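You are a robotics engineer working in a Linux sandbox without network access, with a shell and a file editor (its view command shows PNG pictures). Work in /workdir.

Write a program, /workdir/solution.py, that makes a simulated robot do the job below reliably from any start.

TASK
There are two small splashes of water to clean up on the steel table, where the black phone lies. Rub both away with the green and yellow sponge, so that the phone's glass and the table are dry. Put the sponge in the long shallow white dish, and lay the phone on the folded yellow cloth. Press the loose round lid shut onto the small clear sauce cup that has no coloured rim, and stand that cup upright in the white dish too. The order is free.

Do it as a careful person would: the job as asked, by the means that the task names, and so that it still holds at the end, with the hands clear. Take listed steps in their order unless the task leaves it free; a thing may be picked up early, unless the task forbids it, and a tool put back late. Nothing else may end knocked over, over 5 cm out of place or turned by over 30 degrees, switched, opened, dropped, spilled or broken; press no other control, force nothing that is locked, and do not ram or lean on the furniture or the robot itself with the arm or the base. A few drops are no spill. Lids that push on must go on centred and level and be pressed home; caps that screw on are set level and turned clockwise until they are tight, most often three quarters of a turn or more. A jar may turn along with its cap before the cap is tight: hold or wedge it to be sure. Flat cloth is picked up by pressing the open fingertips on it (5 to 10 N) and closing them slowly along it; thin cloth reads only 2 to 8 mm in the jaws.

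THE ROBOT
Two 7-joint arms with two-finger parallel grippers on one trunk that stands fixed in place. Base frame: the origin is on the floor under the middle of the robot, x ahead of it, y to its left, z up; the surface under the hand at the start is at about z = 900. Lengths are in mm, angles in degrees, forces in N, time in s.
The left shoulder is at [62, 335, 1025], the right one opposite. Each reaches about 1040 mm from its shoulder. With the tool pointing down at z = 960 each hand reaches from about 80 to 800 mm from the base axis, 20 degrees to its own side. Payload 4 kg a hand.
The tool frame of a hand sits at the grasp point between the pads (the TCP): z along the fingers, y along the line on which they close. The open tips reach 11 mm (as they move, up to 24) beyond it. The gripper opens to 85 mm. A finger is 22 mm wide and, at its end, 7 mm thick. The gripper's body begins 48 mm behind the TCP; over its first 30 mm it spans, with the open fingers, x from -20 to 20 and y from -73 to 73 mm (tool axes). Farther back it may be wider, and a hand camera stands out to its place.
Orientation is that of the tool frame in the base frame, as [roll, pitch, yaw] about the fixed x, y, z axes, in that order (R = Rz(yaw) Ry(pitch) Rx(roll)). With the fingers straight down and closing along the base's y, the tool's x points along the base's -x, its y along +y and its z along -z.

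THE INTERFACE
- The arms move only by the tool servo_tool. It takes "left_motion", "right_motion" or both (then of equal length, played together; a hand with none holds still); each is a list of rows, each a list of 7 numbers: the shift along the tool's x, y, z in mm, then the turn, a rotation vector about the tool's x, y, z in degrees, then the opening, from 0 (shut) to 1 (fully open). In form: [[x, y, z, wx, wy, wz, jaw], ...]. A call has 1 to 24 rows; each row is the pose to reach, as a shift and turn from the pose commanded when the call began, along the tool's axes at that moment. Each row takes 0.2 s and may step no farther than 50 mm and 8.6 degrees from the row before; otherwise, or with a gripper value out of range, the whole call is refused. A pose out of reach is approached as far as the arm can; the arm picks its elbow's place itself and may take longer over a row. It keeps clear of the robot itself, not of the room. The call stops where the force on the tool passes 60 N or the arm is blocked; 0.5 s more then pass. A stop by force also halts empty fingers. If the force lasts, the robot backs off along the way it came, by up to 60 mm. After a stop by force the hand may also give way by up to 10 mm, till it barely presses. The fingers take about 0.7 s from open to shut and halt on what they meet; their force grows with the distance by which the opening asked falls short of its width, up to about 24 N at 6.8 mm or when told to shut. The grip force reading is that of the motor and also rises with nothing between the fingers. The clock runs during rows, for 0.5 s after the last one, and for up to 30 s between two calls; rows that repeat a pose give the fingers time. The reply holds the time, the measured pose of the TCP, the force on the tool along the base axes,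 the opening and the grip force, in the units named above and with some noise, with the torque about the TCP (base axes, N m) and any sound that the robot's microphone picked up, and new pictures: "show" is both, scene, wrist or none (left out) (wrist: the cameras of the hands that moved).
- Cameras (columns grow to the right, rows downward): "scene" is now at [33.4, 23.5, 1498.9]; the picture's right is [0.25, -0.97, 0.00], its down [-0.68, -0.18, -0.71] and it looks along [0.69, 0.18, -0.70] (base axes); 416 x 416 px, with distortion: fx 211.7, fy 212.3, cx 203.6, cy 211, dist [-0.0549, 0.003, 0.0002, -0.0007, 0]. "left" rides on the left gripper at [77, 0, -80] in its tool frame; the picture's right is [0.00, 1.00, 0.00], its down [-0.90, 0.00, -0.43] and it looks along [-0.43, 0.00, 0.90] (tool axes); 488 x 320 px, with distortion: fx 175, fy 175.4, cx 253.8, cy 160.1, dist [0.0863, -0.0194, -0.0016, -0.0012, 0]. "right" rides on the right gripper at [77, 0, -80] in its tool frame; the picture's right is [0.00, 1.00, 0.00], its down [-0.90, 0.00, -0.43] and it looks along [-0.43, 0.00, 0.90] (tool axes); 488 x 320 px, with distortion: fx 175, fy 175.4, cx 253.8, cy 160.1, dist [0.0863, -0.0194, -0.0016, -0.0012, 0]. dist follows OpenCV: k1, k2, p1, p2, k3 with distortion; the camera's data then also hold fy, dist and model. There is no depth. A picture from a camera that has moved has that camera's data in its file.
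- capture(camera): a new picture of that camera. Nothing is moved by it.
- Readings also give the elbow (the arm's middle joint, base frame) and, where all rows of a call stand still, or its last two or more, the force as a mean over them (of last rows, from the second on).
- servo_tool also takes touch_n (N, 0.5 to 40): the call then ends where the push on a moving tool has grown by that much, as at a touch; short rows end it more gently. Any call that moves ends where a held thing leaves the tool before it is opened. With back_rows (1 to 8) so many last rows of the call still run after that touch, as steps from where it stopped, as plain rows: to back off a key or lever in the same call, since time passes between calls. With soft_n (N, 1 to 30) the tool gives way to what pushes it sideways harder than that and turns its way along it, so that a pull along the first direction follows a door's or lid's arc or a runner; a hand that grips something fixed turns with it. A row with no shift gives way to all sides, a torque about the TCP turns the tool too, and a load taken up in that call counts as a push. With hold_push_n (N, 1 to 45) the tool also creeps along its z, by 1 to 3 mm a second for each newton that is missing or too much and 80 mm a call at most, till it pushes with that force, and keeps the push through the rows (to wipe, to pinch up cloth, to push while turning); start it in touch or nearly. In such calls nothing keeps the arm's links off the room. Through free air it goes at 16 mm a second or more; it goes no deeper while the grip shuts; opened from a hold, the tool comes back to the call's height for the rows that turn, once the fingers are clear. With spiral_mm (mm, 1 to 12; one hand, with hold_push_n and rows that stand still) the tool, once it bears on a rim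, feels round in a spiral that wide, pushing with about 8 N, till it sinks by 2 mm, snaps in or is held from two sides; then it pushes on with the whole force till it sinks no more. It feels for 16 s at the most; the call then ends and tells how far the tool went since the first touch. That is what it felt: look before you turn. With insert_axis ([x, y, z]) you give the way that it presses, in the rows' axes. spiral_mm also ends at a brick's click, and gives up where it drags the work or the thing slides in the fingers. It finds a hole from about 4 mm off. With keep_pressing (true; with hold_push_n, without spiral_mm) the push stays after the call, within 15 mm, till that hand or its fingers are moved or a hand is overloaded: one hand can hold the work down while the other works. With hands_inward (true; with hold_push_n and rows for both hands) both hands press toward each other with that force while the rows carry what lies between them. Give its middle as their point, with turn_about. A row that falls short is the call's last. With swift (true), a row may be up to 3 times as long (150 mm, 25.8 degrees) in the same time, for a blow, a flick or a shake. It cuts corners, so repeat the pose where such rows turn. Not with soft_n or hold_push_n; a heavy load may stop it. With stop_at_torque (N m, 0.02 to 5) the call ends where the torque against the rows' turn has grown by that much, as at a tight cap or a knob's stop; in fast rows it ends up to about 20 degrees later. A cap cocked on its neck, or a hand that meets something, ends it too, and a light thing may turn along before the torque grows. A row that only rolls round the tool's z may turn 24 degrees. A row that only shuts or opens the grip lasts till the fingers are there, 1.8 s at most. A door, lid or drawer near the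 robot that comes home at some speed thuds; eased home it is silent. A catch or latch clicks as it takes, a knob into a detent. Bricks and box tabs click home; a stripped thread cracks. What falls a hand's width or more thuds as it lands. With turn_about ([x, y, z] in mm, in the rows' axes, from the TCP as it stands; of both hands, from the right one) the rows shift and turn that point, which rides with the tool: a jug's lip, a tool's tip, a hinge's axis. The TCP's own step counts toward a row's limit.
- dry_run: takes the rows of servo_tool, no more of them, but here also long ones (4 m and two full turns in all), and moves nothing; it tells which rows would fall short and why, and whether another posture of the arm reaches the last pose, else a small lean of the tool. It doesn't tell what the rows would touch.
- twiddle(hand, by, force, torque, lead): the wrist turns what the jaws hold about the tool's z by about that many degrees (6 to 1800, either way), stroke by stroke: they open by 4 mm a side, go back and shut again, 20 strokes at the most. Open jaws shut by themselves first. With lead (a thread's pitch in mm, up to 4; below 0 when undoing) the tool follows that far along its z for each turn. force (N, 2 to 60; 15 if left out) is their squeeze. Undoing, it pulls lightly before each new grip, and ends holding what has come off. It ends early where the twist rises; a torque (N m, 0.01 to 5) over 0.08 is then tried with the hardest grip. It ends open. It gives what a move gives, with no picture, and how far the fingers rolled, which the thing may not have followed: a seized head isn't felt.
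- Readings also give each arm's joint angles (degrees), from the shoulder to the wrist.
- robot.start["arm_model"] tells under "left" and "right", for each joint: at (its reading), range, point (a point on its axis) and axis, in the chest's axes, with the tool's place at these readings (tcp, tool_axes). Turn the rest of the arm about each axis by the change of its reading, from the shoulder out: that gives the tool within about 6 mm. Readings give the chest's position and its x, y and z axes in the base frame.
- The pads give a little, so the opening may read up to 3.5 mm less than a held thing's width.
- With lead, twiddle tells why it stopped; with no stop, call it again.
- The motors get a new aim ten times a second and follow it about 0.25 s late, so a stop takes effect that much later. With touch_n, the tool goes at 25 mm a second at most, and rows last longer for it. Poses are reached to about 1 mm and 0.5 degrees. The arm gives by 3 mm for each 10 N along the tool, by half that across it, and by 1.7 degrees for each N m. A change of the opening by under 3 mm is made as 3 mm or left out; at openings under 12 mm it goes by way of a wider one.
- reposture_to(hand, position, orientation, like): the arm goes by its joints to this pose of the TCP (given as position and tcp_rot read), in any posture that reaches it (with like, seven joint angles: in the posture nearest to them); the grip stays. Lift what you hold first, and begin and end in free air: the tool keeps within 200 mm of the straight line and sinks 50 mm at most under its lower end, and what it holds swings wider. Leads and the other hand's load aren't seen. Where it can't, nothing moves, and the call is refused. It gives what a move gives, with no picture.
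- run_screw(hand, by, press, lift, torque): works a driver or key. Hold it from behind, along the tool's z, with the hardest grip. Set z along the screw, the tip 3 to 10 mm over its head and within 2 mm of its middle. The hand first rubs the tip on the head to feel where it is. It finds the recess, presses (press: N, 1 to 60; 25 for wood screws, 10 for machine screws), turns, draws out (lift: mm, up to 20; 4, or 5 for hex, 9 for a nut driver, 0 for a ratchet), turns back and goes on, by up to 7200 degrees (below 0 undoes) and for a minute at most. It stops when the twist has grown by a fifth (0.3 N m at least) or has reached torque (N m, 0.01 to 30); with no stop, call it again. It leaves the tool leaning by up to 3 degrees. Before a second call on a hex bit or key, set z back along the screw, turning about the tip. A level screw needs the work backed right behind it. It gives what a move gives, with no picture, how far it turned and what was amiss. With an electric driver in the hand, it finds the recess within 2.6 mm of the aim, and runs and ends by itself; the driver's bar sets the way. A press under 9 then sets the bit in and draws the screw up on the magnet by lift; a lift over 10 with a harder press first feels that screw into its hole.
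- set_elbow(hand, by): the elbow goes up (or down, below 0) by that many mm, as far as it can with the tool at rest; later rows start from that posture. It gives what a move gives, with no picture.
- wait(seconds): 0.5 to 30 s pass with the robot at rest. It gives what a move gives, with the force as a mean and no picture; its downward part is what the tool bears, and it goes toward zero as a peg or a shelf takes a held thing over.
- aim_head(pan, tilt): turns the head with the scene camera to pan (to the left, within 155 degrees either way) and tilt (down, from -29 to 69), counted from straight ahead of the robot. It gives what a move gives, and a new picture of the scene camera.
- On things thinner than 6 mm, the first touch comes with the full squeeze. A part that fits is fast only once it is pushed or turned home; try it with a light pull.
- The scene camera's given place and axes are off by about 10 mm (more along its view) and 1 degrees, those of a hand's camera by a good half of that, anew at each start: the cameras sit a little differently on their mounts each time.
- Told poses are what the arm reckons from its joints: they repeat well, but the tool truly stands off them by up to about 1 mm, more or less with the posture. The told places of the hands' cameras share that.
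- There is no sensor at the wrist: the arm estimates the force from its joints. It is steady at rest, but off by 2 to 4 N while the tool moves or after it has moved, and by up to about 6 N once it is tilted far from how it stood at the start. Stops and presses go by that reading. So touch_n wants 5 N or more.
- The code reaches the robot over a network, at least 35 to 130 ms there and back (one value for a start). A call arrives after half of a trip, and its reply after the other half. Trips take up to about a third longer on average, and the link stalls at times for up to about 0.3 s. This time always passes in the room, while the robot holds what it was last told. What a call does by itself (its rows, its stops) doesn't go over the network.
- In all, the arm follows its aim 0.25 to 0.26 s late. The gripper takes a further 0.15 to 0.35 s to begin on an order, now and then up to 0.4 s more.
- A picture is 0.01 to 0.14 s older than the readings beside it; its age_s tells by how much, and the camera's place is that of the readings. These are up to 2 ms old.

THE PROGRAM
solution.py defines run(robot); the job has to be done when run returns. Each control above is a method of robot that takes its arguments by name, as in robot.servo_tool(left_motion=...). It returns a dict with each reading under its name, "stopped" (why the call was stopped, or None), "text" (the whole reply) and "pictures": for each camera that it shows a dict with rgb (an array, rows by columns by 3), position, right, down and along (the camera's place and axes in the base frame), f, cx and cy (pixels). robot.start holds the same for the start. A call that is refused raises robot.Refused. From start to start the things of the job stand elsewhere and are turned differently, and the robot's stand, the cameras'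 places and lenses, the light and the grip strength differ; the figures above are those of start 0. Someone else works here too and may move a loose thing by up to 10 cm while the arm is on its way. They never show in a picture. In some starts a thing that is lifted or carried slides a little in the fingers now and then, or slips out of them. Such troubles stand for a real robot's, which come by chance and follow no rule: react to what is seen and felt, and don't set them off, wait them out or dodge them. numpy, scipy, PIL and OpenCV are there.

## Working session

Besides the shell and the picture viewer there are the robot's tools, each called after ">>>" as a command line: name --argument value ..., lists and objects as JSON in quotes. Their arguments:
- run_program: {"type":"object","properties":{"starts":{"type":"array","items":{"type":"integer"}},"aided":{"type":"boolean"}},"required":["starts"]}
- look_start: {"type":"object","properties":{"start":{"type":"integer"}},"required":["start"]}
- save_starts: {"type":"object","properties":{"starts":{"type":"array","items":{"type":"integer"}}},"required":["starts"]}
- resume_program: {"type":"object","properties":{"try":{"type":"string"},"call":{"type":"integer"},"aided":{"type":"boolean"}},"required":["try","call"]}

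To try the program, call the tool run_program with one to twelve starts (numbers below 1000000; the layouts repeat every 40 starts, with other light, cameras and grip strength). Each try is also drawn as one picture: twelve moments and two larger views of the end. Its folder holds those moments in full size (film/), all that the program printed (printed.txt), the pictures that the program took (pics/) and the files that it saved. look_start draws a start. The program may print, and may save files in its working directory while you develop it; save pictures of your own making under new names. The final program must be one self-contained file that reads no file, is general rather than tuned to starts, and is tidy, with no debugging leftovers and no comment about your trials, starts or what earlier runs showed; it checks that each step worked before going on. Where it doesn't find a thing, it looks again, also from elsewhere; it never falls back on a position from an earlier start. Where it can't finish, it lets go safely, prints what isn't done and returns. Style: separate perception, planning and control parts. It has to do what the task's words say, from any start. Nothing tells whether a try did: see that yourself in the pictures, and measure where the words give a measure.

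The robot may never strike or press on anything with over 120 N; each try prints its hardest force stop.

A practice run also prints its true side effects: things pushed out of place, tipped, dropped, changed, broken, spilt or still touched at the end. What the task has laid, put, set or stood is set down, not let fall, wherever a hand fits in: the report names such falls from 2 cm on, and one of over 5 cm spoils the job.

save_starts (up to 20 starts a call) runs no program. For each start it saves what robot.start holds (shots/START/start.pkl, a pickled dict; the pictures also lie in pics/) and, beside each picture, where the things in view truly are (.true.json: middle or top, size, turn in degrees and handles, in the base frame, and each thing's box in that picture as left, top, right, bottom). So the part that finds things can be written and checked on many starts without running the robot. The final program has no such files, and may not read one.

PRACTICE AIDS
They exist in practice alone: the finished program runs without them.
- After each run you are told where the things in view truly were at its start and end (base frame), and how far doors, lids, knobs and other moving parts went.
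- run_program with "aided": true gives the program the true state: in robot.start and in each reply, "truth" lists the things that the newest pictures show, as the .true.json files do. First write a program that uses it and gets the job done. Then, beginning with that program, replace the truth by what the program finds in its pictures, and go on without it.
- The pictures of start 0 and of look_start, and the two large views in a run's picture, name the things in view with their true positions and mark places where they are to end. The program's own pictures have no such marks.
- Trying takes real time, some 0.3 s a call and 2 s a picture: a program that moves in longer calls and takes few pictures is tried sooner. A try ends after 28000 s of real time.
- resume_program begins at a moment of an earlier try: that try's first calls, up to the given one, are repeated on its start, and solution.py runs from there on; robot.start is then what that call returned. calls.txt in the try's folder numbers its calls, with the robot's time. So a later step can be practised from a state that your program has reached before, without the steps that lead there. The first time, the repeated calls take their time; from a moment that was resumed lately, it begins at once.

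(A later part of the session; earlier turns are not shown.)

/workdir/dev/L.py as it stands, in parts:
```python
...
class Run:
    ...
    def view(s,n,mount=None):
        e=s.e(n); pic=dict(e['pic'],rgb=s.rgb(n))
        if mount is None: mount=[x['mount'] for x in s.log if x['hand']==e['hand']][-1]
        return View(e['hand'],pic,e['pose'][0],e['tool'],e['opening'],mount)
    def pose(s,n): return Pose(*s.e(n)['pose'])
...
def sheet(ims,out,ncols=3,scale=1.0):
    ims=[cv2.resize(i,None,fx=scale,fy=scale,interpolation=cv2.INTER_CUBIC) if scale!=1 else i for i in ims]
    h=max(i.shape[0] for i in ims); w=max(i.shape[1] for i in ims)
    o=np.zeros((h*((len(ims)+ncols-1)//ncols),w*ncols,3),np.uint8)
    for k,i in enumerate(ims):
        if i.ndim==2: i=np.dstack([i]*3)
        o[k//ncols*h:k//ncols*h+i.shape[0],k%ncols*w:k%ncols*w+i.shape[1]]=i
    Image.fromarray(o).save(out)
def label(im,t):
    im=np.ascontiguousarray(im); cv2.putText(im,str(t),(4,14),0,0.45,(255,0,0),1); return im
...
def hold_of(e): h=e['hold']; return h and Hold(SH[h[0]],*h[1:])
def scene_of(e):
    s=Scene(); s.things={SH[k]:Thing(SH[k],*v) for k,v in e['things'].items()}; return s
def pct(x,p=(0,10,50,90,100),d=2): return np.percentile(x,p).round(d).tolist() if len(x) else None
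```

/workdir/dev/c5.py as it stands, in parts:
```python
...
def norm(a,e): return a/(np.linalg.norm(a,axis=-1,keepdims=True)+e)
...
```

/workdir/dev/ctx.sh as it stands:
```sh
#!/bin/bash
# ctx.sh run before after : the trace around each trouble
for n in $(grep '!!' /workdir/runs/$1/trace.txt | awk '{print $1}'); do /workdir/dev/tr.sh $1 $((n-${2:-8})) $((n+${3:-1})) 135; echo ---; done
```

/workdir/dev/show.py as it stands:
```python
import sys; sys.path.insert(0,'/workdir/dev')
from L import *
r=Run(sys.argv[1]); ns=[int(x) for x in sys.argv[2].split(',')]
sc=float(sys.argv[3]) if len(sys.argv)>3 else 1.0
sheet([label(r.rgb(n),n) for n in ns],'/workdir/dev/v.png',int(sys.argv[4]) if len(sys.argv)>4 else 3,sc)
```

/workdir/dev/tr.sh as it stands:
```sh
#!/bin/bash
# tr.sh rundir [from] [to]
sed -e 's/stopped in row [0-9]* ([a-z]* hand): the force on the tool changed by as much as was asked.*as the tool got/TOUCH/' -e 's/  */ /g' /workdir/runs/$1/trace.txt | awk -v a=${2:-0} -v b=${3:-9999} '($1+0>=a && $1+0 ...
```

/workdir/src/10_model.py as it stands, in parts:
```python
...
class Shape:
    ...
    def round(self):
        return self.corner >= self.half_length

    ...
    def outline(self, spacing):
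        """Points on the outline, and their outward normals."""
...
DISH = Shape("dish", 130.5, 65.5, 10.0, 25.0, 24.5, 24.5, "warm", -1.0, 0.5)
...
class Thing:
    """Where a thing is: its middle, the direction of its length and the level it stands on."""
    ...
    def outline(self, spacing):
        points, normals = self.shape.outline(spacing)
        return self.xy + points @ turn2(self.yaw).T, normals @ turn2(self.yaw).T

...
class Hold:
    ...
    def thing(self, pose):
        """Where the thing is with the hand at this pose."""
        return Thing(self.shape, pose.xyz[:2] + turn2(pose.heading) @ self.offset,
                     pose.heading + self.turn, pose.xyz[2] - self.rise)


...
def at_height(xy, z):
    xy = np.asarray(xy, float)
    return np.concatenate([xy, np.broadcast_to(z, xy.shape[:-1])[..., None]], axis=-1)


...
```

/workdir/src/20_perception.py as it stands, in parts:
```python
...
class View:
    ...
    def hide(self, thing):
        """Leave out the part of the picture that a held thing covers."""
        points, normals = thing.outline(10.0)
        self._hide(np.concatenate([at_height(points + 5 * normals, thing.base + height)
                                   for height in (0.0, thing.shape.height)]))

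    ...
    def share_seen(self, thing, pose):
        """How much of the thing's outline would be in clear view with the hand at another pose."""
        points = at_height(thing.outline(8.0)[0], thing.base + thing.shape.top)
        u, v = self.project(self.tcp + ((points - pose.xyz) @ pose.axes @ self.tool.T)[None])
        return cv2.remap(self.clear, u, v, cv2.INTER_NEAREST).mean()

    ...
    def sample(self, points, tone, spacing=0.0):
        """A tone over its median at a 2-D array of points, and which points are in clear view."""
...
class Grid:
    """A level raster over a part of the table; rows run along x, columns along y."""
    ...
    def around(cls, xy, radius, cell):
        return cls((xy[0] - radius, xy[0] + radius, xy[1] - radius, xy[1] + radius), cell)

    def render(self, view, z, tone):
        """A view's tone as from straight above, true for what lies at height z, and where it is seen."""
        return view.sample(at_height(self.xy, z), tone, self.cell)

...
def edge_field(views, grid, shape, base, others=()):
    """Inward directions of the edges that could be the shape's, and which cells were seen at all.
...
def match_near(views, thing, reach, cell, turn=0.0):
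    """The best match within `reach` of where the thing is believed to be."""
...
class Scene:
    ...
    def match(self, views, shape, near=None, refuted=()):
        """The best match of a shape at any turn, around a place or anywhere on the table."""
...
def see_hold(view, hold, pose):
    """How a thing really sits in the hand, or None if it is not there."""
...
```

```bash
cd /workdir; dev/tr.sh 027_start41 0 330 125 | grep -v '^[0-9 .]* \. [lr] ' | grep -v see_hold | head -190
```

```text
 0 0.0 faults {}
 4 13.4 take_stock
 4 13.4 let_go
 25 40.4 match -> cloth [688.5 154.3] yaw 0 base 900.0 s=0.81 err [ 8.5 -0.7] z 910.0 tilt 0
 25 40.4 match -> sponge [374.4 -29.7] yaw 151 base 900.0 s=0.70 err [-3.6 6.3] z 916.0 tilt None
 25 40.4 match -> phone [ 693.7 -186.3] yaw 28 base 900.0 s=0.75 err [-6.3 7.7] z 904.0 tilt 0
 25 40.4 match -> dish [436.7 416.7] yaw -1 base 900.0 s=0.68 err [3.7 8.7] z 912.0 tilt 0
 25 40.4 match -> lid [729.2 -19.8] yaw 0 base 900.0 s=0.73 err [-0.8 0.2] z 905.0 tilt 0
 25 40.4 match -> cup [468. 79.] yaw 0 base 900.0 s=0.63 err [-1. 0.] z 920.0 tilt 0
 25 40.4 first_survey -> {'left': array([ 2.4, 4.6, 10.1, -0.7, 0.5, 0.2]), 'right': array([ 0.2, -3.2, -15.6, -0.3, 1.1, -0.
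 25 40.4 inspect lid
 27 67.8 match -> lid [731.2 -19.4] yaw -0 base 900.0 s=0.76 err [1.2 0.6] z 905.0 tilt 0
 27 67.8 inspect cup
 30 78.1 match -> cup [469.8 78.4] yaw 0 base 900.0 s=0.72 err [ 0.8 -0.6] z 920.0 tilt 0
 30 78.1 confirm_splash 
 30 78.1 find_splash -> splash [ 462.5 -150. ] yaw 0 base 900.0 s=0.61
 37 93.6 find_splash -> splash [ 465. -150.] yaw 0 base 900.0 s=0.58
 37 93.6 shut_cup
 37 93.6 pick lid 
 40 102.9 match -> lid [730.5 -20.5] yaw 0 base 900.0 s=0.78 err [ 0.5 -0.5] z 905.0 tilt 0
 42 104.8 match -> lid [730.4 -20.4] yaw -0 base 900.0 s=0.80 err [ 0.4 -0.4] z 905.0 tilt 0
 42 104.8 line_up -> left lean 26.0 heading -30 stretch 646
 45 108.9 match -> lid [730.2 -20.4] yaw -0 base 900.0 s=0.68 err [ 0.2 -0.4] z 905.0 tilt 0
 47 112.6 truth moved sauce cup lid [730.0, -21.0, 905.0] -> [730.0, -21.0, 940.0] 0
 48 112.6 fit_lid
 48 112.6 bring cup 
 49 113.8 truth moved sauce cup lid [730.0, -21.0, 940.0] -> [730.0, -21.0, 953.0] 0
 50 117.2 truth moved sauce cup lid [730.0, -21.0, 953.0] -> [469.0, 169.0, 955.0] 1
 51 117.2 match -> cup [469.5 78. ] yaw 0 base 900.0 s=0.71 err [ 0.5 -1. ] z 920.0 tilt 0
 52 119.1 truth moved sauce cup lid [469.0, 169.0, 955.0] -> [470.0, 79.0, 953.0] 0
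 53 119.1 match -> cup [530.2 104.1] yaw 0 base 900.0 s=0.11 err [61.2 25.1] z 920.0 tilt 0
 53 119.1 has_moved -> False
 55 121.2 truth moved sauce cup lid [469.0, 78.0, 953.0] -> [469.0, 78.0, 947.0] 0
 56 124.1 truth moved sauce cup lid [469.0, 78.0, 947.0] -> [470.0, 78.0, 939.0] 0
 56 124.1 lower -> 1.9
 63 133.4 stow_cup
 63 133.4 pick shut cup 
 65 135.2 match -> shut cup [469.6 78.5] yaw -0 base 900.0 s=0.74 err [ 0.6 -0.5] z 938.0 tilt 0
 67 136.2 match -> shut cup [469.4 78.7] yaw -0 base 900.0 s=0.69 err [ 0.4 -0.3] z 938.0 tilt 0
 67 136.2 line_up -> left lean 20.0 heading -30 stretch 427
 70 140.0 match -> shut cup [469.2 78.6] yaw -0 base 900.0 s=0.63 err [ 0.2 -0.4] z 938.0 tilt 0
 72 143.2 truth moved sauce cup [469.0, 79.0, 920.0] -> [469.0, 79.0, 954.0] 0
 72 143.2 truth moved sauce cup lid [469.0, 79.0, 938.0] -> [469.0, 79.0, 972.0] 0
 73 143.2 bring dish 
 74 147.0 truth moved sauce cup [469.0, 79.0, 954.0] -> [436.0, 409.0, 954.0] 0
 74 147.0 truth moved sauce cup lid [469.0, 79.0, 972.0] -> [436.0, 409.0, 972.0] 0
 75 147.0 match -> dish [470.7 405.9] yaw 178 base 900.0 s=0.65 err [37.7 -2.1] z 912.0 tilt 0
 76 148.6 truth moved sauce cup [436.0, 409.0, 954.0] -> [412.0, 408.0, 954.0] 1
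 76 148.6 truth moved sauce cup lid [436.0, 409.0, 972.0] -> [412.0, 409.0, 972.0] 1
 77 148.6 match -> dish [457.5 406.3] yaw 178 base 900.0 s=0.66 err [24.5 -1.7] z 912.0 tilt 0
 78 150.3 truth moved sauce cup [412.0, 408.0, 954.0] -> [448.0, 406.0, 953.0] 0
 78 150.3 truth moved sauce cup lid [412.0, 409.0, 972.0] -> [448.0, 406.0, 972.0] 0
 79 150.3 match -> dish [462.3 406.3] yaw 178 base 900.0 s=0.68 err [29.3 -1.7] z 912.0 tilt 0
 80 151.9 truth moved sauce cup [448.0, 406.0, 953.0] -> [403.0, 409.0, 953.0] 0
 80 151.9 truth moved sauce cup lid [448.0, 406.0, 972.0] -> [403.0, 409.0, 972.0] 0
 81 151.9 match -> dish [434. 407.3] yaw 178 base 900.0 s=0.60 err [ 1. -0.7] z 912.0 tilt 0
 81 151.9 has_moved -> False
 82 153.1 truth moved sauce cup [403.0, 409.0, 953.0] -> [404.0, 406.0, 953.0] 0
 82 153.1 truth moved sauce cup lid [403.0, 409.0, 972.0] -> [404.0, 406.0, 972.0] 0
 82 153.1 set_down shut cup [404.3 408.2] yaw 403 base 904.0 s=1.00 err [0.3 2.2] z 972.0 tilt 0
 83 154.7 truth moved sauce cup [404.0, 406.0, 953.0] -> [404.0, 406.0, 932.0] 1
 83 154.7 truth moved sauce cup lid [404.0, 406.0, 972.0] -> [404.0, 406.0, 951.0] 1
 84 157.4 truth moved sauce cup [404.0, 406.0, 932.0] -> [404.0, 406.0, 924.0] 0
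 84 157.4 truth moved sauce cup lid [404.0, 406.0, 951.0] -> [404.0, 406.0, 942.0] 0
 84 157.4 lower -> 1.1
 87 160.6 match -> shut cup [405.5 406. ] yaw -0 base 904.0 s=0.63 err [1.5 0. ] z 942.0 tilt 0
 87 160.6 wipe_up
 87 160.6 pick sponge 
 89 165.4 match -> sponge [378.7 -36.6] yaw 151 base 900.0 s=0.91 err [ 0.7 -0.6] z 916.0 tilt None
 91 166.4 match -> sponge [378.5 -36.8] yaw 151 base 900.0 s=0.91 err [ 0.5 -0.8] z 916.0 tilt None
 91 166.4 line_up -> left lean 36.0 heading -29 stretch 357
 95 173.6 truth moved sponge [379.0, -37.0, 916.0] -> [380.0, -37.0, 943.0] 
 96 173.6 rub_phone
 96 173.6 bring phone 
 97 176.5 truth moved sponge [380.0, -37.0, 943.0] -> [633.0, -80.0, 945.0] 
 98 176.5 match -> phone [ 700.4 -194.1] yaw 26 base 900.0 s=0.87 err [ 0.4 -0.1] z 904.0 tilt 0
 99 178.7 truth moved sponge [633.0, -81.0, 945.0] -> [698.0, -192.0, 944.0] 
100 178.7 match -> phone [ 700.6 -195.3] yaw 25 base 900.0 s=0.36 err [ 0.6 -1.3] z 904.0 tilt 0
100 178.7 has_moved -> False
101 179.7 rub sponge [ 700.4 -194.1] yaw 315 base 909.0 s=1.00 err [ 1.4 -1.1] z 946.0 tilt None 
102 181.1 truth moved sponge [699.0, -193.0, 946.0] -> [698.0, -193.0, 929.0] 
103 185.1 truth moved sponge [698.0, -193.0, 929.0] -> [699.0, -193.0, 925.0] 
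103 185.1 lower -> 1.5
107 197.9 truth moved sponge [700.0, -193.0, 926.0] -> [698.0, -193.0, 944.0] 
108 197.9 bring phone 
109 200.0 truth moved sponge [698.0, -193.0, 944.0] -> [634.0, -80.0, 945.0] 
110 200.0 match -> phone [ 700.3 -194.3] yaw 26 base 900.0 s=0.86 err [ 0.3 -0.3] z 904.0 tilt 0
111 202.3 truth moved sponge [634.0, -80.0, 945.0] -> [698.0, -192.0, 944.0] 
112 202.3 match -> phone [ 700.5 -195.1] yaw 25 base 900.0 s=0.38 err [ 0.5 -1.1] z 904.0 tilt 0
112 202.3 has_moved -> False
113 204.3 rub sponge [ 700.3 -194.3] yaw 315 base 909.0 s=1.00 err [ 2.3 -0.3] z 945.0 tilt None 
114 206.6 truth moved sponge [698.0, -194.0, 945.0] -> [699.0, -193.0, 930.0] 
115 210.0 truth moved sponge [699.0, -193.0, 930.0] -> [699.0, -194.0, 925.0] 
115 210.0 lower -> 2.9
119 222.9 truth moved sponge [699.0, -193.0, 926.0] -> [698.0, -193.0, 945.0] 
120 222.9 rub_table
121 226.1 truth moved sponge [699.0, -193.0, 945.0] -> [462.0, -148.0, 943.0] 
121 226.1 rub sponge [ 465. -150.] yaw 315 base 900.0 s=1.00 err [ 3. -2.] z 943.0 tilt None 
122 227.7 truth moved sponge [462.0, -148.0, 943.0] -> [463.0, -149.0, 920.0] 
123 231.4 truth moved sponge [463.0, -149.0, 920.0] -> [463.0, -148.0, 916.0] 
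123 231.4 lower -> 1.1
125 237.6 truth moved sponge [463.0, -149.0, 916.0] -> [462.0, -152.0, 916.0] 
127 244.4 truth moved sponge [462.0, -151.0, 916.0] -> [463.0, -148.0, 943.0] 
129 245.3 rub sponge [ 465. -150.] yaw 315 base 900.0 s=1.00 err [ 2. -1.] z 945.0 tilt None 
130 246.9 truth moved sponge [463.0, -149.0, 945.0] -> [463.0, -148.0, 920.0] 
131 249.7 truth moved sponge [463.0, -148.0, 920.0] -> [463.0, -149.0, 916.0] 
131 249.7 lower -> 3.1
133 255.9 truth moved sponge [463.0, -149.0, 916.0] -> [462.0, -152.0, 916.0] 
135 262.7 truth moved sponge [462.0, -152.0, 916.0] -> [463.0, -148.0, 944.0] 
137 263.7 rub sponge [ 465. -150.] yaw 315 base 900.0 s=1.00 err [ 2. -1.] z 946.0 tilt None 
138 265.5 truth moved sponge [463.0, -149.0, 946.0] -> [462.0, -147.0, 919.0] 
139 269.2 truth moved sponge [462.0, -147.0, 919.0] -> [463.0, -148.0, 916.0] 
139 269.2 lower -> 0.5
141 275.4 truth moved sponge [462.0, -148.0, 916.0] -> [463.0, -152.0, 916.0] 
143 282.3 truth moved sponge [463.0, -151.0, 916.0] -> [463.0, -148.0, 942.0] 
144 282.3 bring dish 
145 283.5 truth moved sponge [463.0, -148.0, 942.0] -> [463.0, -148.0, 951.0] 
146 288.5 truth moved sponge [463.0, -148.0, 951.0] -> [517.0, 380.0, 949.0] 
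147 289.3 truth moved sponge [517.0, 380.0, 949.0] -> [518.0, 404.0, 951.0] 
148 289.3 match -> dish [557.3 469.4] yaw 95 base 900.0 s=0.46 err [124.3 61.4] z 912.0 tilt 0
149 292.5 truth moved sponge [519.0, 405.0, 951.0] -> [517.0, 275.0, 950.0] 
150 292.5 match -> dish [499.1 398.2] yaw 182 base 900.0 s=0.32 err [66.1 -9.8] z 912.0 tilt 0
151 294.0 truth moved sponge [517.0, 275.0, 950.0] -> [516.0, 275.0, 973.0] 
152 295.9 truth moved sponge [516.0, 275.0, 973.0] -> [488.0, 353.0, 972.0] 
153 295.9 match -> dish [475.9 402.6] yaw 1 base 900.0 s=0.44 err [42.9 -5.4] z 912.0 tilt 0
153 295.9 !! Trouble('the dish is not where it was')
153 295.9 take_stock
153 295.9 let_go
153 295.9 set_aside
154 298.9 truth moved sponge [488.0, 353.0, 972.0] -> [486.0, 150.0, 971.0] 
154 298.9 set_down sponge [490. 150.] yaw 330 base 900.0 s=1.00 err [4. 0.] z 971.0 tilt None
155 301.6 truth moved sponge [486.0, 150.0, 971.0] -> [487.0, 151.0, 921.0] 
156 304.9 truth moved sponge [487.0, 151.0, 921.0] -> [488.0, 151.0, 916.0] 
156 304.9 lower -> 1.7
159 308.7 match -> sponge [486.7 150.8] yaw 149 base 900.0 s=0.90 err [ 0.7 -0.2] z 916.0 tilt None
180 337.9 match -> cloth [680. 155.1] yaw 1 base 900.0 s=0.91 err [-0. 0.1] z 910.0 tilt 0
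180 337.9 match -> dish [434. 407.1] yaw 178 base 900.0 s=0.72 err [ 1. -0.9] z 912.0 tilt 0
180 337.9 match -> sponge [487.1 151.1] yaw 149 base 900.0 s=0.89 err [1.1 0.1] z 916.0 tilt None
180 337.9 match -> phone [ 700.9 -194.8] yaw 26 base 900.0 s=0.88 err [ 0.9 -0.8] z 904.0 tilt 0
180 337.9 match -> shut cup [404.9 405.9] yaw -0 base 904.0 s=0.44 err [ 0.9 -0.1] z 942.0 tilt 0
180 337.9 match -> lid [407.9 413.1] yaw 0 base 904.0 s=0.58 err [3.9 7.1] z 942.0 tilt 0
180 337.9 match -> cup [405.4 405. ] yaw 0 base 904.0 s=0.38 err [ 1.4 -1. ] z 924.0 tilt 0
180 337.9 match -> cup [592.6 372.5] yaw 0 base 900.0 s=0.27 err [188.6 -33.5] z 924.0 tilt 0
180 337.9 inspect lid
183 375.4 match -> lid [399.4 402.5] yaw -0 base 904.0 s=0.45 err [-4.6 -3.5] z 942.0 tilt 0
185 377.5 match -> lid [411.4 392.9] yaw -0 base 904.0 s=0.50 err [ 7.4 -13.1] z 942.0 tilt 0
185 377.5 inspect cup
187 380.9 match -> cup [535.1 446. ] yaw -0 base 904.0 s=0.28 err [131.1 40. ] z 924.0 tilt 0
189 383.8 match -> cup [591.8 372.9] yaw 0 base 900.0 s=0.27 err [187.8 -33.1] z 924.0 tilt 0
191 387.8 match -> cup [531.9 369.7] yaw 0 base 904.0 s=0.34 err [127.9 -36.3] z 924.0 tilt 0
191 387.8 match -> cup [525.3 369.1] yaw 0 base 904.0 s=0.27 err [121.3 -36.9] z 924.0 tilt 0
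191 387.8 inspect cup
193 404.3 match -> cup [456.7 310.5] yaw 0 base 900.0 s=0.24 err [ 52.7 -95.5] z 924.0 tilt 0
195 406.5 match -> cup [518.1 377.2] yaw 0 base 904.0 s=0.20 err [114.1 -28.8] z 924.0 tilt 0
197 409.8 match -> cup [525.3 369.4] yaw -0 base 904.0 s=0.27 err [121.3 -36.6] z 924.0 tilt 0
197 409.8 match -> cup [359.1 317.1] yaw 0 base 900.0 s=0.22 err [-44.9 -88.9] z 924.0 tilt 0
197 409.8 inspect cup
199 423.9 match -> cup [367.6 317.5] yaw 0 base 900.0 s=0.22 err [-36.4 -88.5] z 924.0 tilt 0
201 425.9 match -> cup [367.8 308.8] yaw 0 base 900.0 s=0.26 err [-36.2 -97.2] z 924.0 tilt 0
203 428.9 match -> cup [367.4 305.2] yaw -0 base 900.0 s=0.20 err [ -36.6 -100.8] z 924.0 tilt 0
203 428.9 match -> cup [641.4 179.2] yaw 0 base 920.0 s=0.22 err [ 237.4 -226.8] z 924.0 tilt 0
203 428.9 inspect cup
205 441.2 match -> cup [640.7 191.5] yaw -0 base 920.0 s=0.24 err [ 236.7 -214.5] z 924.0 tilt 0
207 443.7 match -> cup [641.3 201.1] yaw 0 base 920.0 s=0.29 err [ 237.3 -204.9] z 924.0 tilt 0
209 447.0 match -> cup [643. 151.9] yaw 0 base 920.0 s=0.23 err [ 239. -254.1] z 924.0 tilt 0
209 447.0 match -> cup [500.8 312.6] yaw -0 base 900.0 s=0.21 err [ 96.8 -93.4] z 924.0 tilt 0
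209 447.0 shut_cup
209 447.0 !! Trouble('the cup was not found')
209 447.0 take_stock
209 447.0 let_go
230 484.8 match -> cloth [681.3 154.8] yaw 1 base 900.0 s=0.92 err [ 1.3 -0.2] z 910.0 tilt 0
230 484.8 match -> dish [433.7 407.1] yaw 178 base 900.0 s=0.69 err [ 0.7 -0.9] z 912.0 tilt 0
230 484.8 match -> sponge [487.4 151. ] yaw 149 base 900.0 s=0.88 err [1.4 0. ] z 916.0 tilt None
230 484.8 match -> phone [ 700.7 -194.7] yaw 26 base 900.0 s=0.90 err [ 0.7 -0.7] z 904.0 tilt 0
230 484.8 match -> shut cup [407.3 406.6] yaw -0 base 904.0 s=0.31 err [3.3 0.6] z 942.0 tilt 0
230 484.8 match -> lid [404.2 413.3] yaw 0 base 904.0 s=0.36 err [0.2 7.3] z 942.0 tilt 0
230 484.8 match -> cup [405.2 405.2] yaw -0 base 904.0 s=0.27 err [ 1.2 -0.8] z 924.0 tilt 0
230 484.8 match -> cup [593.7 367.1] yaw 0 base 900.0 s=0.25 err [189.7 -38.9] z 924.0 tilt 0
230 484.8 inspect lid
233 520.2 match -> lid [404.6 401.5] yaw -0 base 904.0 s=0.46 err [ 0.6 -4.5] z 942.0 tilt 0
235 521.9 match -> lid [412.5 393.3] yaw 0 base 904.0 s=0.48 err [ 8.5 -12.7] z 942.0 tilt 0
235 521.9 inspect cup
237 525.2 match -> cup [534.8 458.2] yaw -0 base 900.0 s=0.26 err [130.8 52.2] z 924.0 tilt 0
239 526.9 match -> cup [591.1 395.8] yaw -0 base 900.0 s=0.25 err [187.1 -10.2] z 924.0 tilt 0
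241 530.2 match -> cup [531.4 369.6] yaw -0 base 904.0 s=0.38 err [127.4 -36.4] z 924.0 tilt 0
241 530.2 match -> cup [533.6 364.9] yaw -0 base 904.0 s=0.24 err [129.6 -41.1] z 924.0 tilt 0
241 530.2 inspect cup
243 539.3 match -> cup [467.5 311.4] yaw 0 base 900.0 s=0.22 err [ 63.5 -94.6] z 924.0 tilt 0
245 541.1 match -> cup [518.5 379.8] yaw -0 base 904.0 s=0.16 err [114.5 -26.2] z 924.0 tilt 0
247 544.4 match -> cup [522.2 369.2] yaw -0 base 904.0 s=0.24 err [118.2 -36.8] z 924.0 tilt 0
```

```bash
cd /workdir; dev/ctx.sh 027_start40 9 1
```

```text
 85 156.6 match -> shut cup [521.4 363.8] yaw 0 base 904.0 s=0.64 err [-0.6 1.8] z 942.0 tilt 0
 85 156.6 wipe_up
 85 156.6 pick sponge 
 88 166.2 match -> sponge [489. 92.6] yaw 151 base 900.0 s=0.89 err [-0. -0.4] z 916.0 tilt None
 90 167.1 match -> sponge [489.2 92.7] yaw 151 base 900.0 s=0.89 err [ 0.2 -0.3] z 916.0 tilt None
 90 167.1 line_up -> right lean 26.0 heading -29 stretch 611
 91 169.5 . r [481.3 97.3 941.9] F [-0.2 0.6 3.7] w 85.1 
 92 171.6 . r [482.3 95.9 934.6] F [-0.4 -0.6 1.3] w 85.1 
 93 173.5 !! Trouble('the fingers closed to 37.5 mm on the sponge')
 93 173.5 take_stock
 93 173.5 let_go
---
```

```bash
cd /workdir; sed -n '92,96p' runs/027_start40/calls.txt | cut -c1-400; dev/tr.sh 027_start40 93 135 130 | grep -v 'match ->' | head -20; grep -h 'see_hold.*sponge' runs/02[0-7]*/trace.txt | sed -e 's/.* w \([0-9.]*\) .*/\1/' | sort -n | awk '{a[NR]=$1} END{print NR, a[1],a[2],a[3],a[int(NR*.05)],a[int(NR/2)],a[int(NR*.95)],a[NR]}'; python dev/show.py 027_start41 75,77,81,148,150,153,183,185 1 2
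```

```text
92 171.6 s servo_tool
93 173.5 s servo_tool
94 175.3 s servo_tool
95 177.1 s servo_tool
96 182.9 s servo_tool
 93 173.5 !! Trouble('the fingers closed to 37.5 mm on the sponge')
 93 173.5 take_stock
 93 173.5 let_go
117 211.1 inspect shut cup
120 237.4 wipe_up
120 237.4 pick sponge 
125 248.4 line_up -> right lean 31.0 heading -29 stretch 606
126 251.2 . r [478.1 97.8 941.5] F [-0.3 0.5 2.2] w 85.1 
127 252.5 . r [481.6 95.2 935.3] F [-1.2 1.7 1.8] w 85.1 
129 256.0 truth moved sponge [489.0, 92.0, 916.0] -> [489.0, 91.0, 941.0] 
130 256.0 see_hold -> off [11.3 -0. ] turn 0.0 w 45.3 sponge [491. 89.7] yaw -29 base 932.3 s=1.00 err [ 2. -1.3] z 941.0 tilt Non
130 256.0 rub_phone
130 256.0 bring phone 
131 259.6 truth moved sponge [489.0, 91.0, 941.0] -> [634.0, -104.0, 943.0] 
132 259.6 see_hold -> off [11.3 -0. ] turn 0.0 w 45.3 sponge [ 636.1 -104.2] yaw 15 base 933.7 s=1.00 err [ 2.1 -0.2] z 943.0 tilt
133 262.2 truth moved sponge [634.0, -104.0, 943.0] -> [780.0, -190.0, 945.0] 
134 262.2 see_hold -> off [11.3 0. ] turn 0.0 w 45.3 sponge [ 782.8 -189.8] yaw 15 base 935.3 s=1.00 err [2.8 0.2] z 944.0 tilt No
134 262.2 has_moved -> False
135 263.6 rub sponge [ 782.4 -190.3] yaw 15 base 909.0 s=1.00 err [ 3.4 -0.3] z 945.0 tilt None 
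652 42.0 42.0 42.0 44.0 45.3 46.1 49.3
```

View /workdir/dev/v.png

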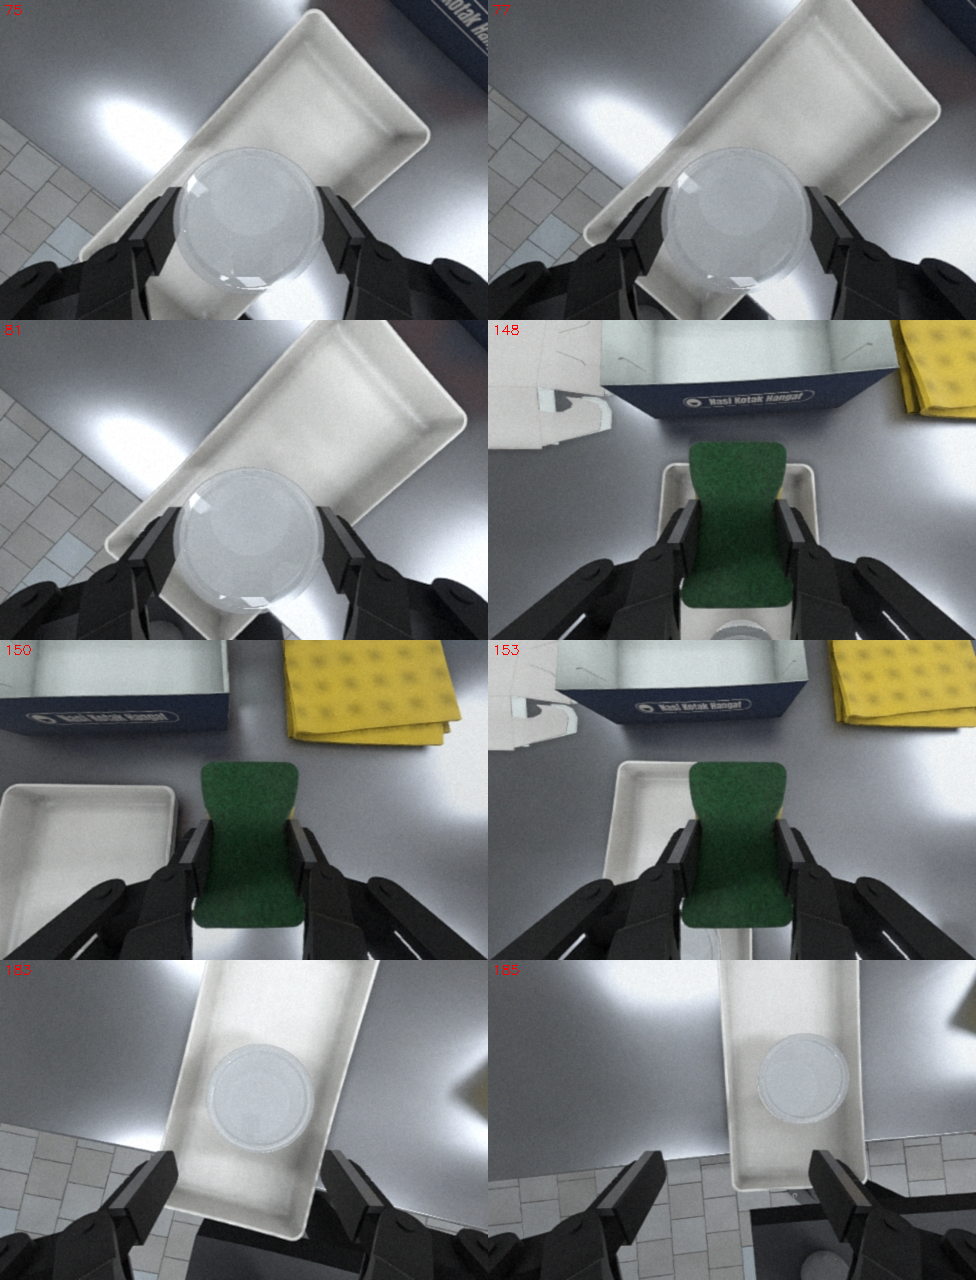

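```bash
cd /workdir; cat dev/L.py; cat dev/ev.py | head -60
```

```text
"""offline harness: load the looks of a run as Views"""
import pickle, glob, sys, os, numpy as np, cv2
from PIL import Image
_src=''.join(open(f).read() for f in sorted(glob.glob('/workdir/src/*.py')))
import types
S=types.ModuleType('S'); sys.modules['S']=S; exec(compile(_src,'solution_src','exec'),S.__dict__)
globals().update({k:v for k,v in S.__dict__.items() if not k.startswith('__')})
np.set_printoptions(suppress=True, linewidth=200, precision=1)
NAMES={'sponge':'sponge','phone':'mobile phone','dish':'ladle rest','lid':'sauce cup lid','cup':'sauce cup','cloth':'folded cleaning cloth','shut cup':'sauce cup lid'}
class Run:
    def __init__(s,name):
        s.dir='/workdir/runs/'+name.rstrip('/')
        s.log=pickle.load(open(s.dir+'/log.pkl','rb'))
        s.files=[f for f in sorted(glob.glob(s.dir+'/pics/*.png'),key=lambda f:int(os.path.basename(f).split('_')[0])) if not os.path.basename(f).startswith('000_') and 'scene' not in f]
        assert len(s.files)==len(s.log),(len(s.files),len(s.log))
        s.byn={e['n']:i for i,e in enumerate(s.log)}
    def rgb(s,n): return np.array(Image.open(s.files[s.byn[n]]).convert('RGB'))
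    def e(s,n): return s.log[s.byn[n]]
    def view(s,n,mount=None):
        e=s.e(n); pic=dict(e['pic'],rgb=s.rgb(n))
        if mount is None: mount=[x['mount'] for x in s.log if x['hand']==e['hand']][-1]
        return View(e['hand'],pic,e['pose'][0],e['tool'],e['opening'],mount)
    def pose(s,n): return Pose(*s.e(n)['pose'])
    def truth(s,n,shape): return s.e(n)['truth'].get(NAMES[shape.name])
    def ns(s,ctx=None): return [e['n'] for e in s.log if ctx is None or ctx in e['ctx']]
def sheet(ims,out,ncols=3,scale=1.0):
    ims=[cv2.resize(i,None,fx=scale,fy=scale,interpolation=cv2.INTER_CUBIC) if scale!=1 else i for i in ims]
    h=max(i.shape[0] for i in ims); w=max(i.shape[1] for i in ims)
    o=np.zeros((h*((len(ims)+ncols-1)//ncols),w*ncols,3),np.uint8)
    for k,i in enumerate(ims):
        if i.ndim==2: i=np.dstack([i]*3)
        o[k//ncols*h:k//ncols*h+i.shape[0],k%ncols*w:k%ncols*w+i.shape[1]]=i
    Image.fromarray(o).save(out)
def label(im,t):
    im=np.ascontiguousarray(im); cv2.putText(im,str(t),(4,14),0,0.45,(255,0,0),1); return im
def draw(im,view,thing,col=(255,0,0),z=None):
    u,v=view.project(at_height(thing.outline(6.0)[0],thing.base+(thing.shape.top if z is None else z)))
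    for a,b in zip(u,v):
        if 0<=a<im.shape[1] and 0<=b<im.shape[0]: im[int(b),int(a)]=col
    return im
def load009(d):
    L=pickle.load(open(d+'/log.pkl','rb')); V=[]; T={}
    M=pickle.load(open(d+'/m.pkl','rb'))
    for r in L[1:]:
        cam=list(r['pictures'])[0]
        for t in r['truth']:
            if 'centre' in t: T[t['name']]=t
        if cam=='scene': continue
        V.append((cam,r))
    return V,T,M
SH={s.name:s for s in (SPONGE,PHONE,DISH,CLOTH,LID,CUP,SHUT_CUP,SPLASH)}
def hold_of(e): h=e['hold']; return h and Hold(SH[h[0]],*h[1:])
def scene_of(e):
    s=Scene(); s.things={SH[k]:Thing(SH[k],*v) for k,v in e['things'].items()}; return s
def pct(x,p=(0,10,50,90,100),d=2): return np.percentile(x,p).round(d).tolist() if len(x) else None
"""all logged close looks: true score / false score / error for things at rest in view"""
import sys; sys.path.insert(0,'/workdir/dev')
from L import *
pat=sys.argv[1]; shapes=[SH[x.replace('_',' ')] for x in sys.argv[2].split(',')]; every=int(sys.argv[3]) if len(sys.argv)>3 else 1
R={s:[] for s in shapes}; cnt=0
for d in sorted(glob.glob(f'/workdir/runs/{pat}')):
    r=Run(os.path.basename(d))
    for e in r.log:
        if not e['things'] or e['pose'][0][2]>1130: continue
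        h=hold_of(e); v=None; sc=scene_of(e)
        for sh in shapes:
            if sh not in sc.things: continue
            tr=r.truth(e['n'],sh)
            if not tr: continue
            t=np.array(tr['centre'][:2]); th=sc[sh]
            if np.linalg.norm(th.xy-t)>8: continue
            if v is None:
                v=r.view(e['n'])
                if h: see_hold(v,h,r.pose(e['n'])) or v.hide(h.thing(r.pose(e['n'])))
            sl=np.linalg.norm(t-v.origin[:2])/(v.origin[2]-900)
            if sl>1.0 or v.share_seen(th,r.pose(e['n']))<0.65: continue
            cnt+=1
            if cnt%every: continue
            m=sc.match([v],sh,t); f=sc.match([v],sh,t,refuted=[replace(th,shape=replace(sh,half_length=8.,half_width=8.,corner=8.))])
            R[sh].append((m.score,f.score,np.linalg.norm(m.xy-t),os.path.basename(d),e['n'],sl))
for sh,a in R.items():
    if not a: continue
    print(sh.name,len(a),'true',pct([x[0] for x in a],(0,5,20,50)),'false',pct([x[1] for x in a],(50,80,95,100)),'err',pct([x[2] for x in a],(50,90,100),1))
    print('   low',[(x[3][2:],x[4],round(x[0],2),round(x[2])) for x in sorted(a)[:4]]); print('   false',[(x[3][2:],x[4],round(x[1],2)) for x in sorted(a,key=lambda x:-x[1])[:4]])
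```

```bash
cd /workdir; cat > dev/t1.py <<'E'
import sys; sys.path.insert(0,'/workdir/dev')
from L import *
r=Run('027_start41'); ims=[]
true=Thing(DISH,np.array([433.,408.]),-2)
for n in (75,77,148,150):
    e=r.e(n); v=r.view(n); h=hold_of(e); see_hold(v,h,r.pose(n))
    g=Grid.around(true.xy,230,2.0)
    lv,seen=g.render(v,924.5,'warm'); im=np.dstack([np.clip(128+lv*250,0,255)*seen]*3).astype(np.uint8)
    f,s=edge_field([v],g,DISH,900.)
    fi=np.dstack([128+127*f[...,0],128+127*f[...,1],128*s]).astype(np.uint8)
    for I in (im,fi):
        for p in true.outline(14.0)[0]:
            c=np.round((p-g.xy[0,0])/2).astype(int); I[c[0],c[1]]=(255,0,0)
    ims+= [label(im[::-1,::-1].copy(),n),fi[::-1,::-1]]
    sc=scene_of(e); m=sc.match([v],DISH,sc[DISH].xy); print(n,m.xy,m.score, match_near([v],true,3.,2.).score)
sheet(ims,'dev/v.png',4,1.1)
E
python dev/t1.py
```

```text
75 [470.7 405.9] 0.6464741853284717 0.6269203746333033
77 [457.5 406.3] 0.6573439714310629 0.668688150645724
148 [557.3 469.4] 0.46431091347508163 0.1645257794871241
150 [499.1 398.2] 0.31831115756510503 0.3135654354109675
```

View /workdir/dev/v.png

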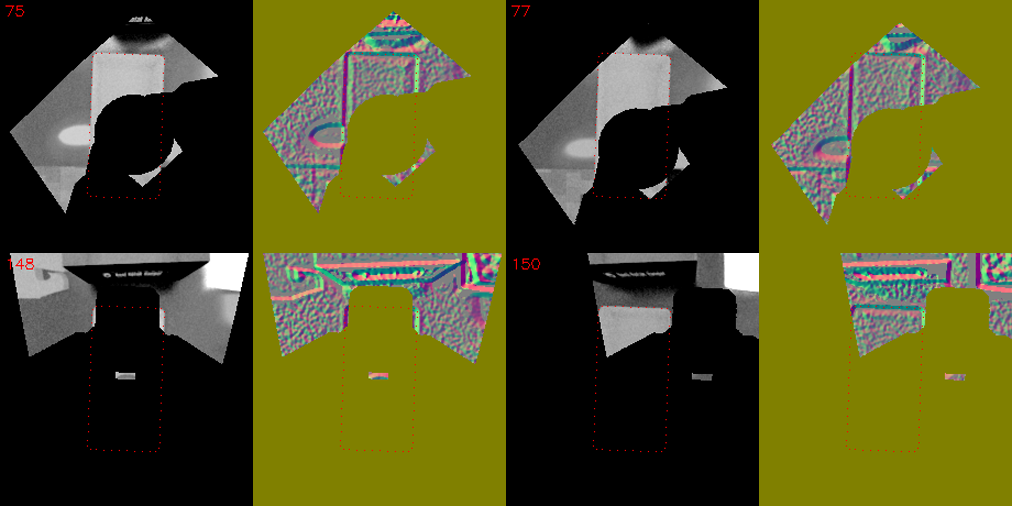

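```bash
cd /workdir; dev/tr.sh 027_start41 255 520 120 | grep -v '^[0-9 .]* \. [lr] ' | grep -v 'see_hold\|match -> \(cloth\|sponge\|phone\|cup\)\|inspect cup\|let_go\|truth moved sponge' | head -80
```

```text
259 574.8 shut_cup
259 574.8 !! Trouble('the cup was not found')
259 574.8 take_stock
280 615.2 match -> dish [433.9 407.4] yaw 178 base 900.0 s=0.67 err [ 0.9 -0.6] z 912.0 tilt 0
280 615.2 match -> shut cup [407.3 405.4] yaw -0 base 904.0 s=0.33 err [ 3.3 -0.6] z 942.0 tilt 0
280 615.2 match -> lid [402.1 407.7] yaw -0 base 904.0 s=0.38 err [-1.9 1.7] z 942.0 tilt 0
280 615.2 inspect lid
283 641.9 match -> lid [407. 406.6] yaw -0 base 904.0 s=0.49 err [3. 0.6] z 942.0 tilt 0
307 699.3 shut_cup
307 699.3 pick lid 
309 709.8 match -> lid [404.4 405.8] yaw -0 base 904.0 s=0.46 err [ 0.4 -0.2] z 942.0 tilt 0
309 709.8 inspect lid
311 712.9 match -> lid [404.2 416.3] yaw -0 base 904.0 s=0.45 err [ 0.2 10.3] z 942.0 tilt 0
313 715.1 match -> lid [409.8 394. ] yaw 0 base 904.0 s=0.52 err [ 5.8 -12. ] z 942.0 tilt 0
315 719.7 match -> lid [397.3 408.9] yaw 0 base 904.0 s=0.48 err [-6.7 2.9] z 942.0 tilt 0
317 721.9 match -> lid [407. 405.1] yaw -0 base 904.0 s=0.49 err [ 3. -0.9] z 942.0 tilt 0
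319 723.4 match -> lid [404.4 405.4] yaw -0 base 904.0 s=0.50 err [ 0.4 -0.6] z 942.0 tilt 0
321 725.2 match -> lid [415.8 408.2] yaw 0 base 904.0 s=0.43 err [11.8 2.2] z 942.0 tilt 0
323 726.9 match -> lid [405.1 406. ] yaw -0 base 904.0 s=0.46 err [ 1.1 -0. ] z 942.0 tilt 0
323 726.9 inspect lid
325 730.4 match -> lid [410.4 407.6] yaw 0 base 904.0 s=0.50 err [6.4 1.6] z 942.0 tilt 0
327 733.1 match -> lid [410.6 396.8] yaw -0 base 904.0 s=0.40 err [ 6.6 -9.2] z 942.0 tilt 0
329 735.9 match -> lid [405.6 396.8] yaw -0 base 904.0 s=0.44 err [ 1.6 -9.2] z 942.0 tilt 0
329 735.9 inspect lid
331 738.2 match -> lid [398.8 412.3] yaw 0 base 904.0 s=0.44 err [-5.2 6.3] z 942.0 tilt 0
333 740.8 match -> lid [410.5 393.9] yaw 0 base 904.0 s=0.47 err [ 6.5 -12.1] z 942.0 tilt 0
335 743.9 match -> lid [405.9 421.5] yaw 0 base 904.0 s=0.55 err [ 1.9 15.5] z 942.0 tilt 0
335 743.9 !! Trouble('no hand gets a hold on the lid')
335 743.9 take_stock
356 773.8 match -> dish [434.2 407.2] yaw -2 base 900.0 s=0.75 err [ 1.2 -0.8] z 912.0 tilt 0
356 773.8 match -> shut cup [404.6 405. ] yaw -0 base 904.0 s=0.52 err [ 0.6 -1. ] z 942.0 tilt 0
356 773.8 match -> lid [408.1 409.2] yaw 0 base 904.0 s=0.50 err [4.1 3.2] z 942.0 tilt 0
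356 773.8 inspect shut cup
359 799.0 match -> shut cup [405.3 405. ] yaw 0 base 904.0 s=0.68 err [ 1.3 -1. ] z 942.0 tilt 0
359 799.0 wipe_up
359 799.0 pick sponge 
363 804.3 line_up -> left lean 26.0 heading -31 stretch 374
368 812.2 bring dish 
371 815.4 match -> dish [433.4 407.2] yaw -2 base 900.0 s=0.66 err [ 0.4 -0.8] z 912.0 tilt 0
374 818.6 match -> dish [471.1 389.8] yaw 11 base 900.0 s=0.37 err [ 38.1 -18.2] z 912.0 tilt 0
374 818.6 has_moved -> False
375 819.6 set_down sponge [503.4 404.6] yaw -2 base 904.0 s=1.00 err [3.4 0.6] z 972.0 tilt None
377 824.6 lower -> 3.8
380 828.2 stow_phone
380 828.2 check_dry splash
387 842.1 wetness -> splash 0.45
387 842.1 check_dry phone
393 848.6 wetness -> phone 0.18
393 848.6 pick phone 
397 851.7 line_up -> right lean 31.0 heading 26 stretch 526
402 858.9 truth moved mobile phone [700.0, -194.0, 905.0] -> [700.0, -194.0, 939.0] 1
403 858.9 bring cloth 
404 860.6 truth moved mobile phone [700.0, -194.0, 939.0] -> [691.0, -137.0, 904.0] 0
404 860.6 !! Trouble('the right arm did not arrive (stopped in row 6 (right hand): the held thing left the tool; the com
404 860.6 take_stock
428 896.9 match -> dish [433.8 407.2] yaw 178 base 900.0 s=0.73 err [ 0.8 -0.8] z 912.0 tilt 0
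428 896.9 match -> shut cup [404.5 405.5] yaw -0 base 904.0 s=0.36 err [ 0.5 -0.5] z 942.0 tilt 0
428 896.9 match -> lid [406.1 414.3] yaw 0 base 904.0 s=0.40 err [2.1 8.3] z 942.0 tilt 0
428 896.9 shut_cup
428 896.9 pick lid 
428 896.9 pull_free lid 
431 920.2 match -> lid [608.1 374.7] yaw 0 base 900.0 s=0.13 err [204.1 -31.3] z 942.0 tilt 0
431 920.2 inspect lid
433 922.2 match -> lid [457. 297.2] yaw -0 base 900.0 s=0.18 err [ 53. -108.8] z 942.0 tilt 0
435 924.0 match -> lid [487.8 506.2] yaw -0 base 900.0 s=0.17 err [ 83.8 100.2] z 942.0 tilt 0
437 926.9 match -> lid [359.8 381.9] yaw -0 base 904.0 s=0.15 err [-44.2 -24.1] z 942.0 tilt 0
437 926.9 !! Trouble('the lid is not where it was')
437 926.9 take_stock
458 955.8 match -> dish [434. 407.4] yaw -2 base 900.0 s=0.69 err [ 1. -0.6] z 912.0 tilt 0
458 955.8 match -> shut cup [407.2 405.5] yaw 0 base 904.0 s=0.29 err [ 3.2 -0.5] z 942.0 tilt 0
458 955.8 match -> lid [400.2 411.8] yaw 0 base 904.0 s=0.34 err [-3.8 5.8] z 942.0 tilt 0
458 955.8 inspect lid
461 982.1 match -> lid [657.1 194.6] yaw 0 base 920.0 s=0.31 err [ 253.1 -211.4] z 942.0 tilt 0
463 984.0 match -> lid [640.2 124.1] yaw 0 base 920.0 s=0.28 err [ 236.2 -281.9] z 942.0 tilt 0
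465 986.6 match -> lid [719.2 187.5] yaw -0 base 920.0 s=0.28 err [ 315.2 -218.5] z 942.0 tilt 0
465 986.6 match -> lid [400.2 411.8] yaw 0 base 904.0 s=0.34 err [-3.8 5.8] z 942.0 tilt 0
465 986.6 inspect lid
467 994.6 match -> lid [408.1 399.2] yaw 0 base 904.0 s=0.48 err [ 4.1 -6.8] z 942.0 tilt 0
491 1056.1 shut_cup
491 1056.1 !! Trouble('the cup was not found')
```

```bash
cd /workdir; cat > dev/t2.py <<'E'
import sys; sys.path.insert(0,'/workdir/dev')
from L import *
out=[]
for d in sorted(glob.glob('/workdir/runs/02[0127]_*')):
    r=Run(os.path.basename(d))
    for k,e in enumerate(r.log):
        if not ('bring' in e['ctx'] or k<10): continue
        tr=e['truth'].get('ladle rest')
        sc=scene_of(r.log[-1])
        if not tr or DISH not in sc.things or np.linalg.norm(sc[DISH].xy-tr['centre'][:2])>6: continue
        v=r.view(e['n']); h=hold_of(e)
        if h: v.hide(h.thing(r.pose(e['n'])))
        th=sc[DISH]
        if v.share_seen(th,r.pose(e['n']))<0.3: continue
        p,nrm=th.outline(6.0)
        pts=at_height(p[:,None]+nrm[:,None]*np.array([-4,-2,0.])[:,None],924.5)
        row=[]
        for tone in ('light','warm'):
            lv,seen=v.sample(pts,tone); ok=seen.all(1); row+=list(np.percentile(lv.max(1)[ok],(10,50)))
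        out.append(row+[k<10])
a=np.array(out)
for f in (0,1):
    b=a[a[:,4]==f]; print('survey' if f else 'close',len(b))
    for i,nm in enumerate(('light10','light50','warm10','warm50')): print(' ',nm,pct(b[:,i],(0,1,5,20,50)))
r=Run('027_start41')
for n in (75,77,148,150):
    v=r.view(n); pts=at_height(np.stack([np.arange(540,640,8.),np.full(13,400. if n<100 else 450)],-1)[None],924.5)
    print(n,[np.round(v.sample(pts,t)[0][0]*100).astype(int).tolist() for t in ('light','warm')])
E
python dev/t2.py
```

```text
close 174
  light10 [-0.07, -0.02, 0.12, 0.19, 0.28]
  light50 [0.16, 0.22, 0.25, 0.31, 0.4]
  warm10 [0.05, 0.06, 0.13, 0.2, 0.24]
  warm50 [0.08, 0.11, 0.16, 0.23, 0.26]
survey 294
  light10 [-1.25, -0.15, 0.24, 0.32, 0.38]
  light50 [0.04, 0.26, 0.32, 0.39, 0.45]
  warm10 [-0.17, 0.1, 0.16, 0.19, 0.22]
  warm50 [0.13, 0.17, 0.2, 0.22, 0.25]
75 [[28, 19, 21, -9, -56, -55, -75, -84, -132, -125, -123, -79, -64], [23, 21, 26, 12, -21, -33, -49, -60, -125, -128, -122, -43, -36]]
77 [[32, 23, 25, -1, -73, -80, -84, -107, -123, -134, -117, -118, -114], [20, 22, 22, 17, -11, -15, -47, -59, -124, -150, -112, -136, -105]]
148 [[-19, -20, -19, 35, -11, -30, -61, -91, -97, -100, -62, -101, -101], [23, 14, 15, 24, -10, -17, -31, -71, -65, -87, -46, -116, -114]]
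150 [[2, -5, -7, 35, -49, -48, -42, -62, -89, -91, -33, -91, -100], [19, 21, 21, 20, -13, -6, -12, -16, -28, -63, -6, -62, -102]]
```

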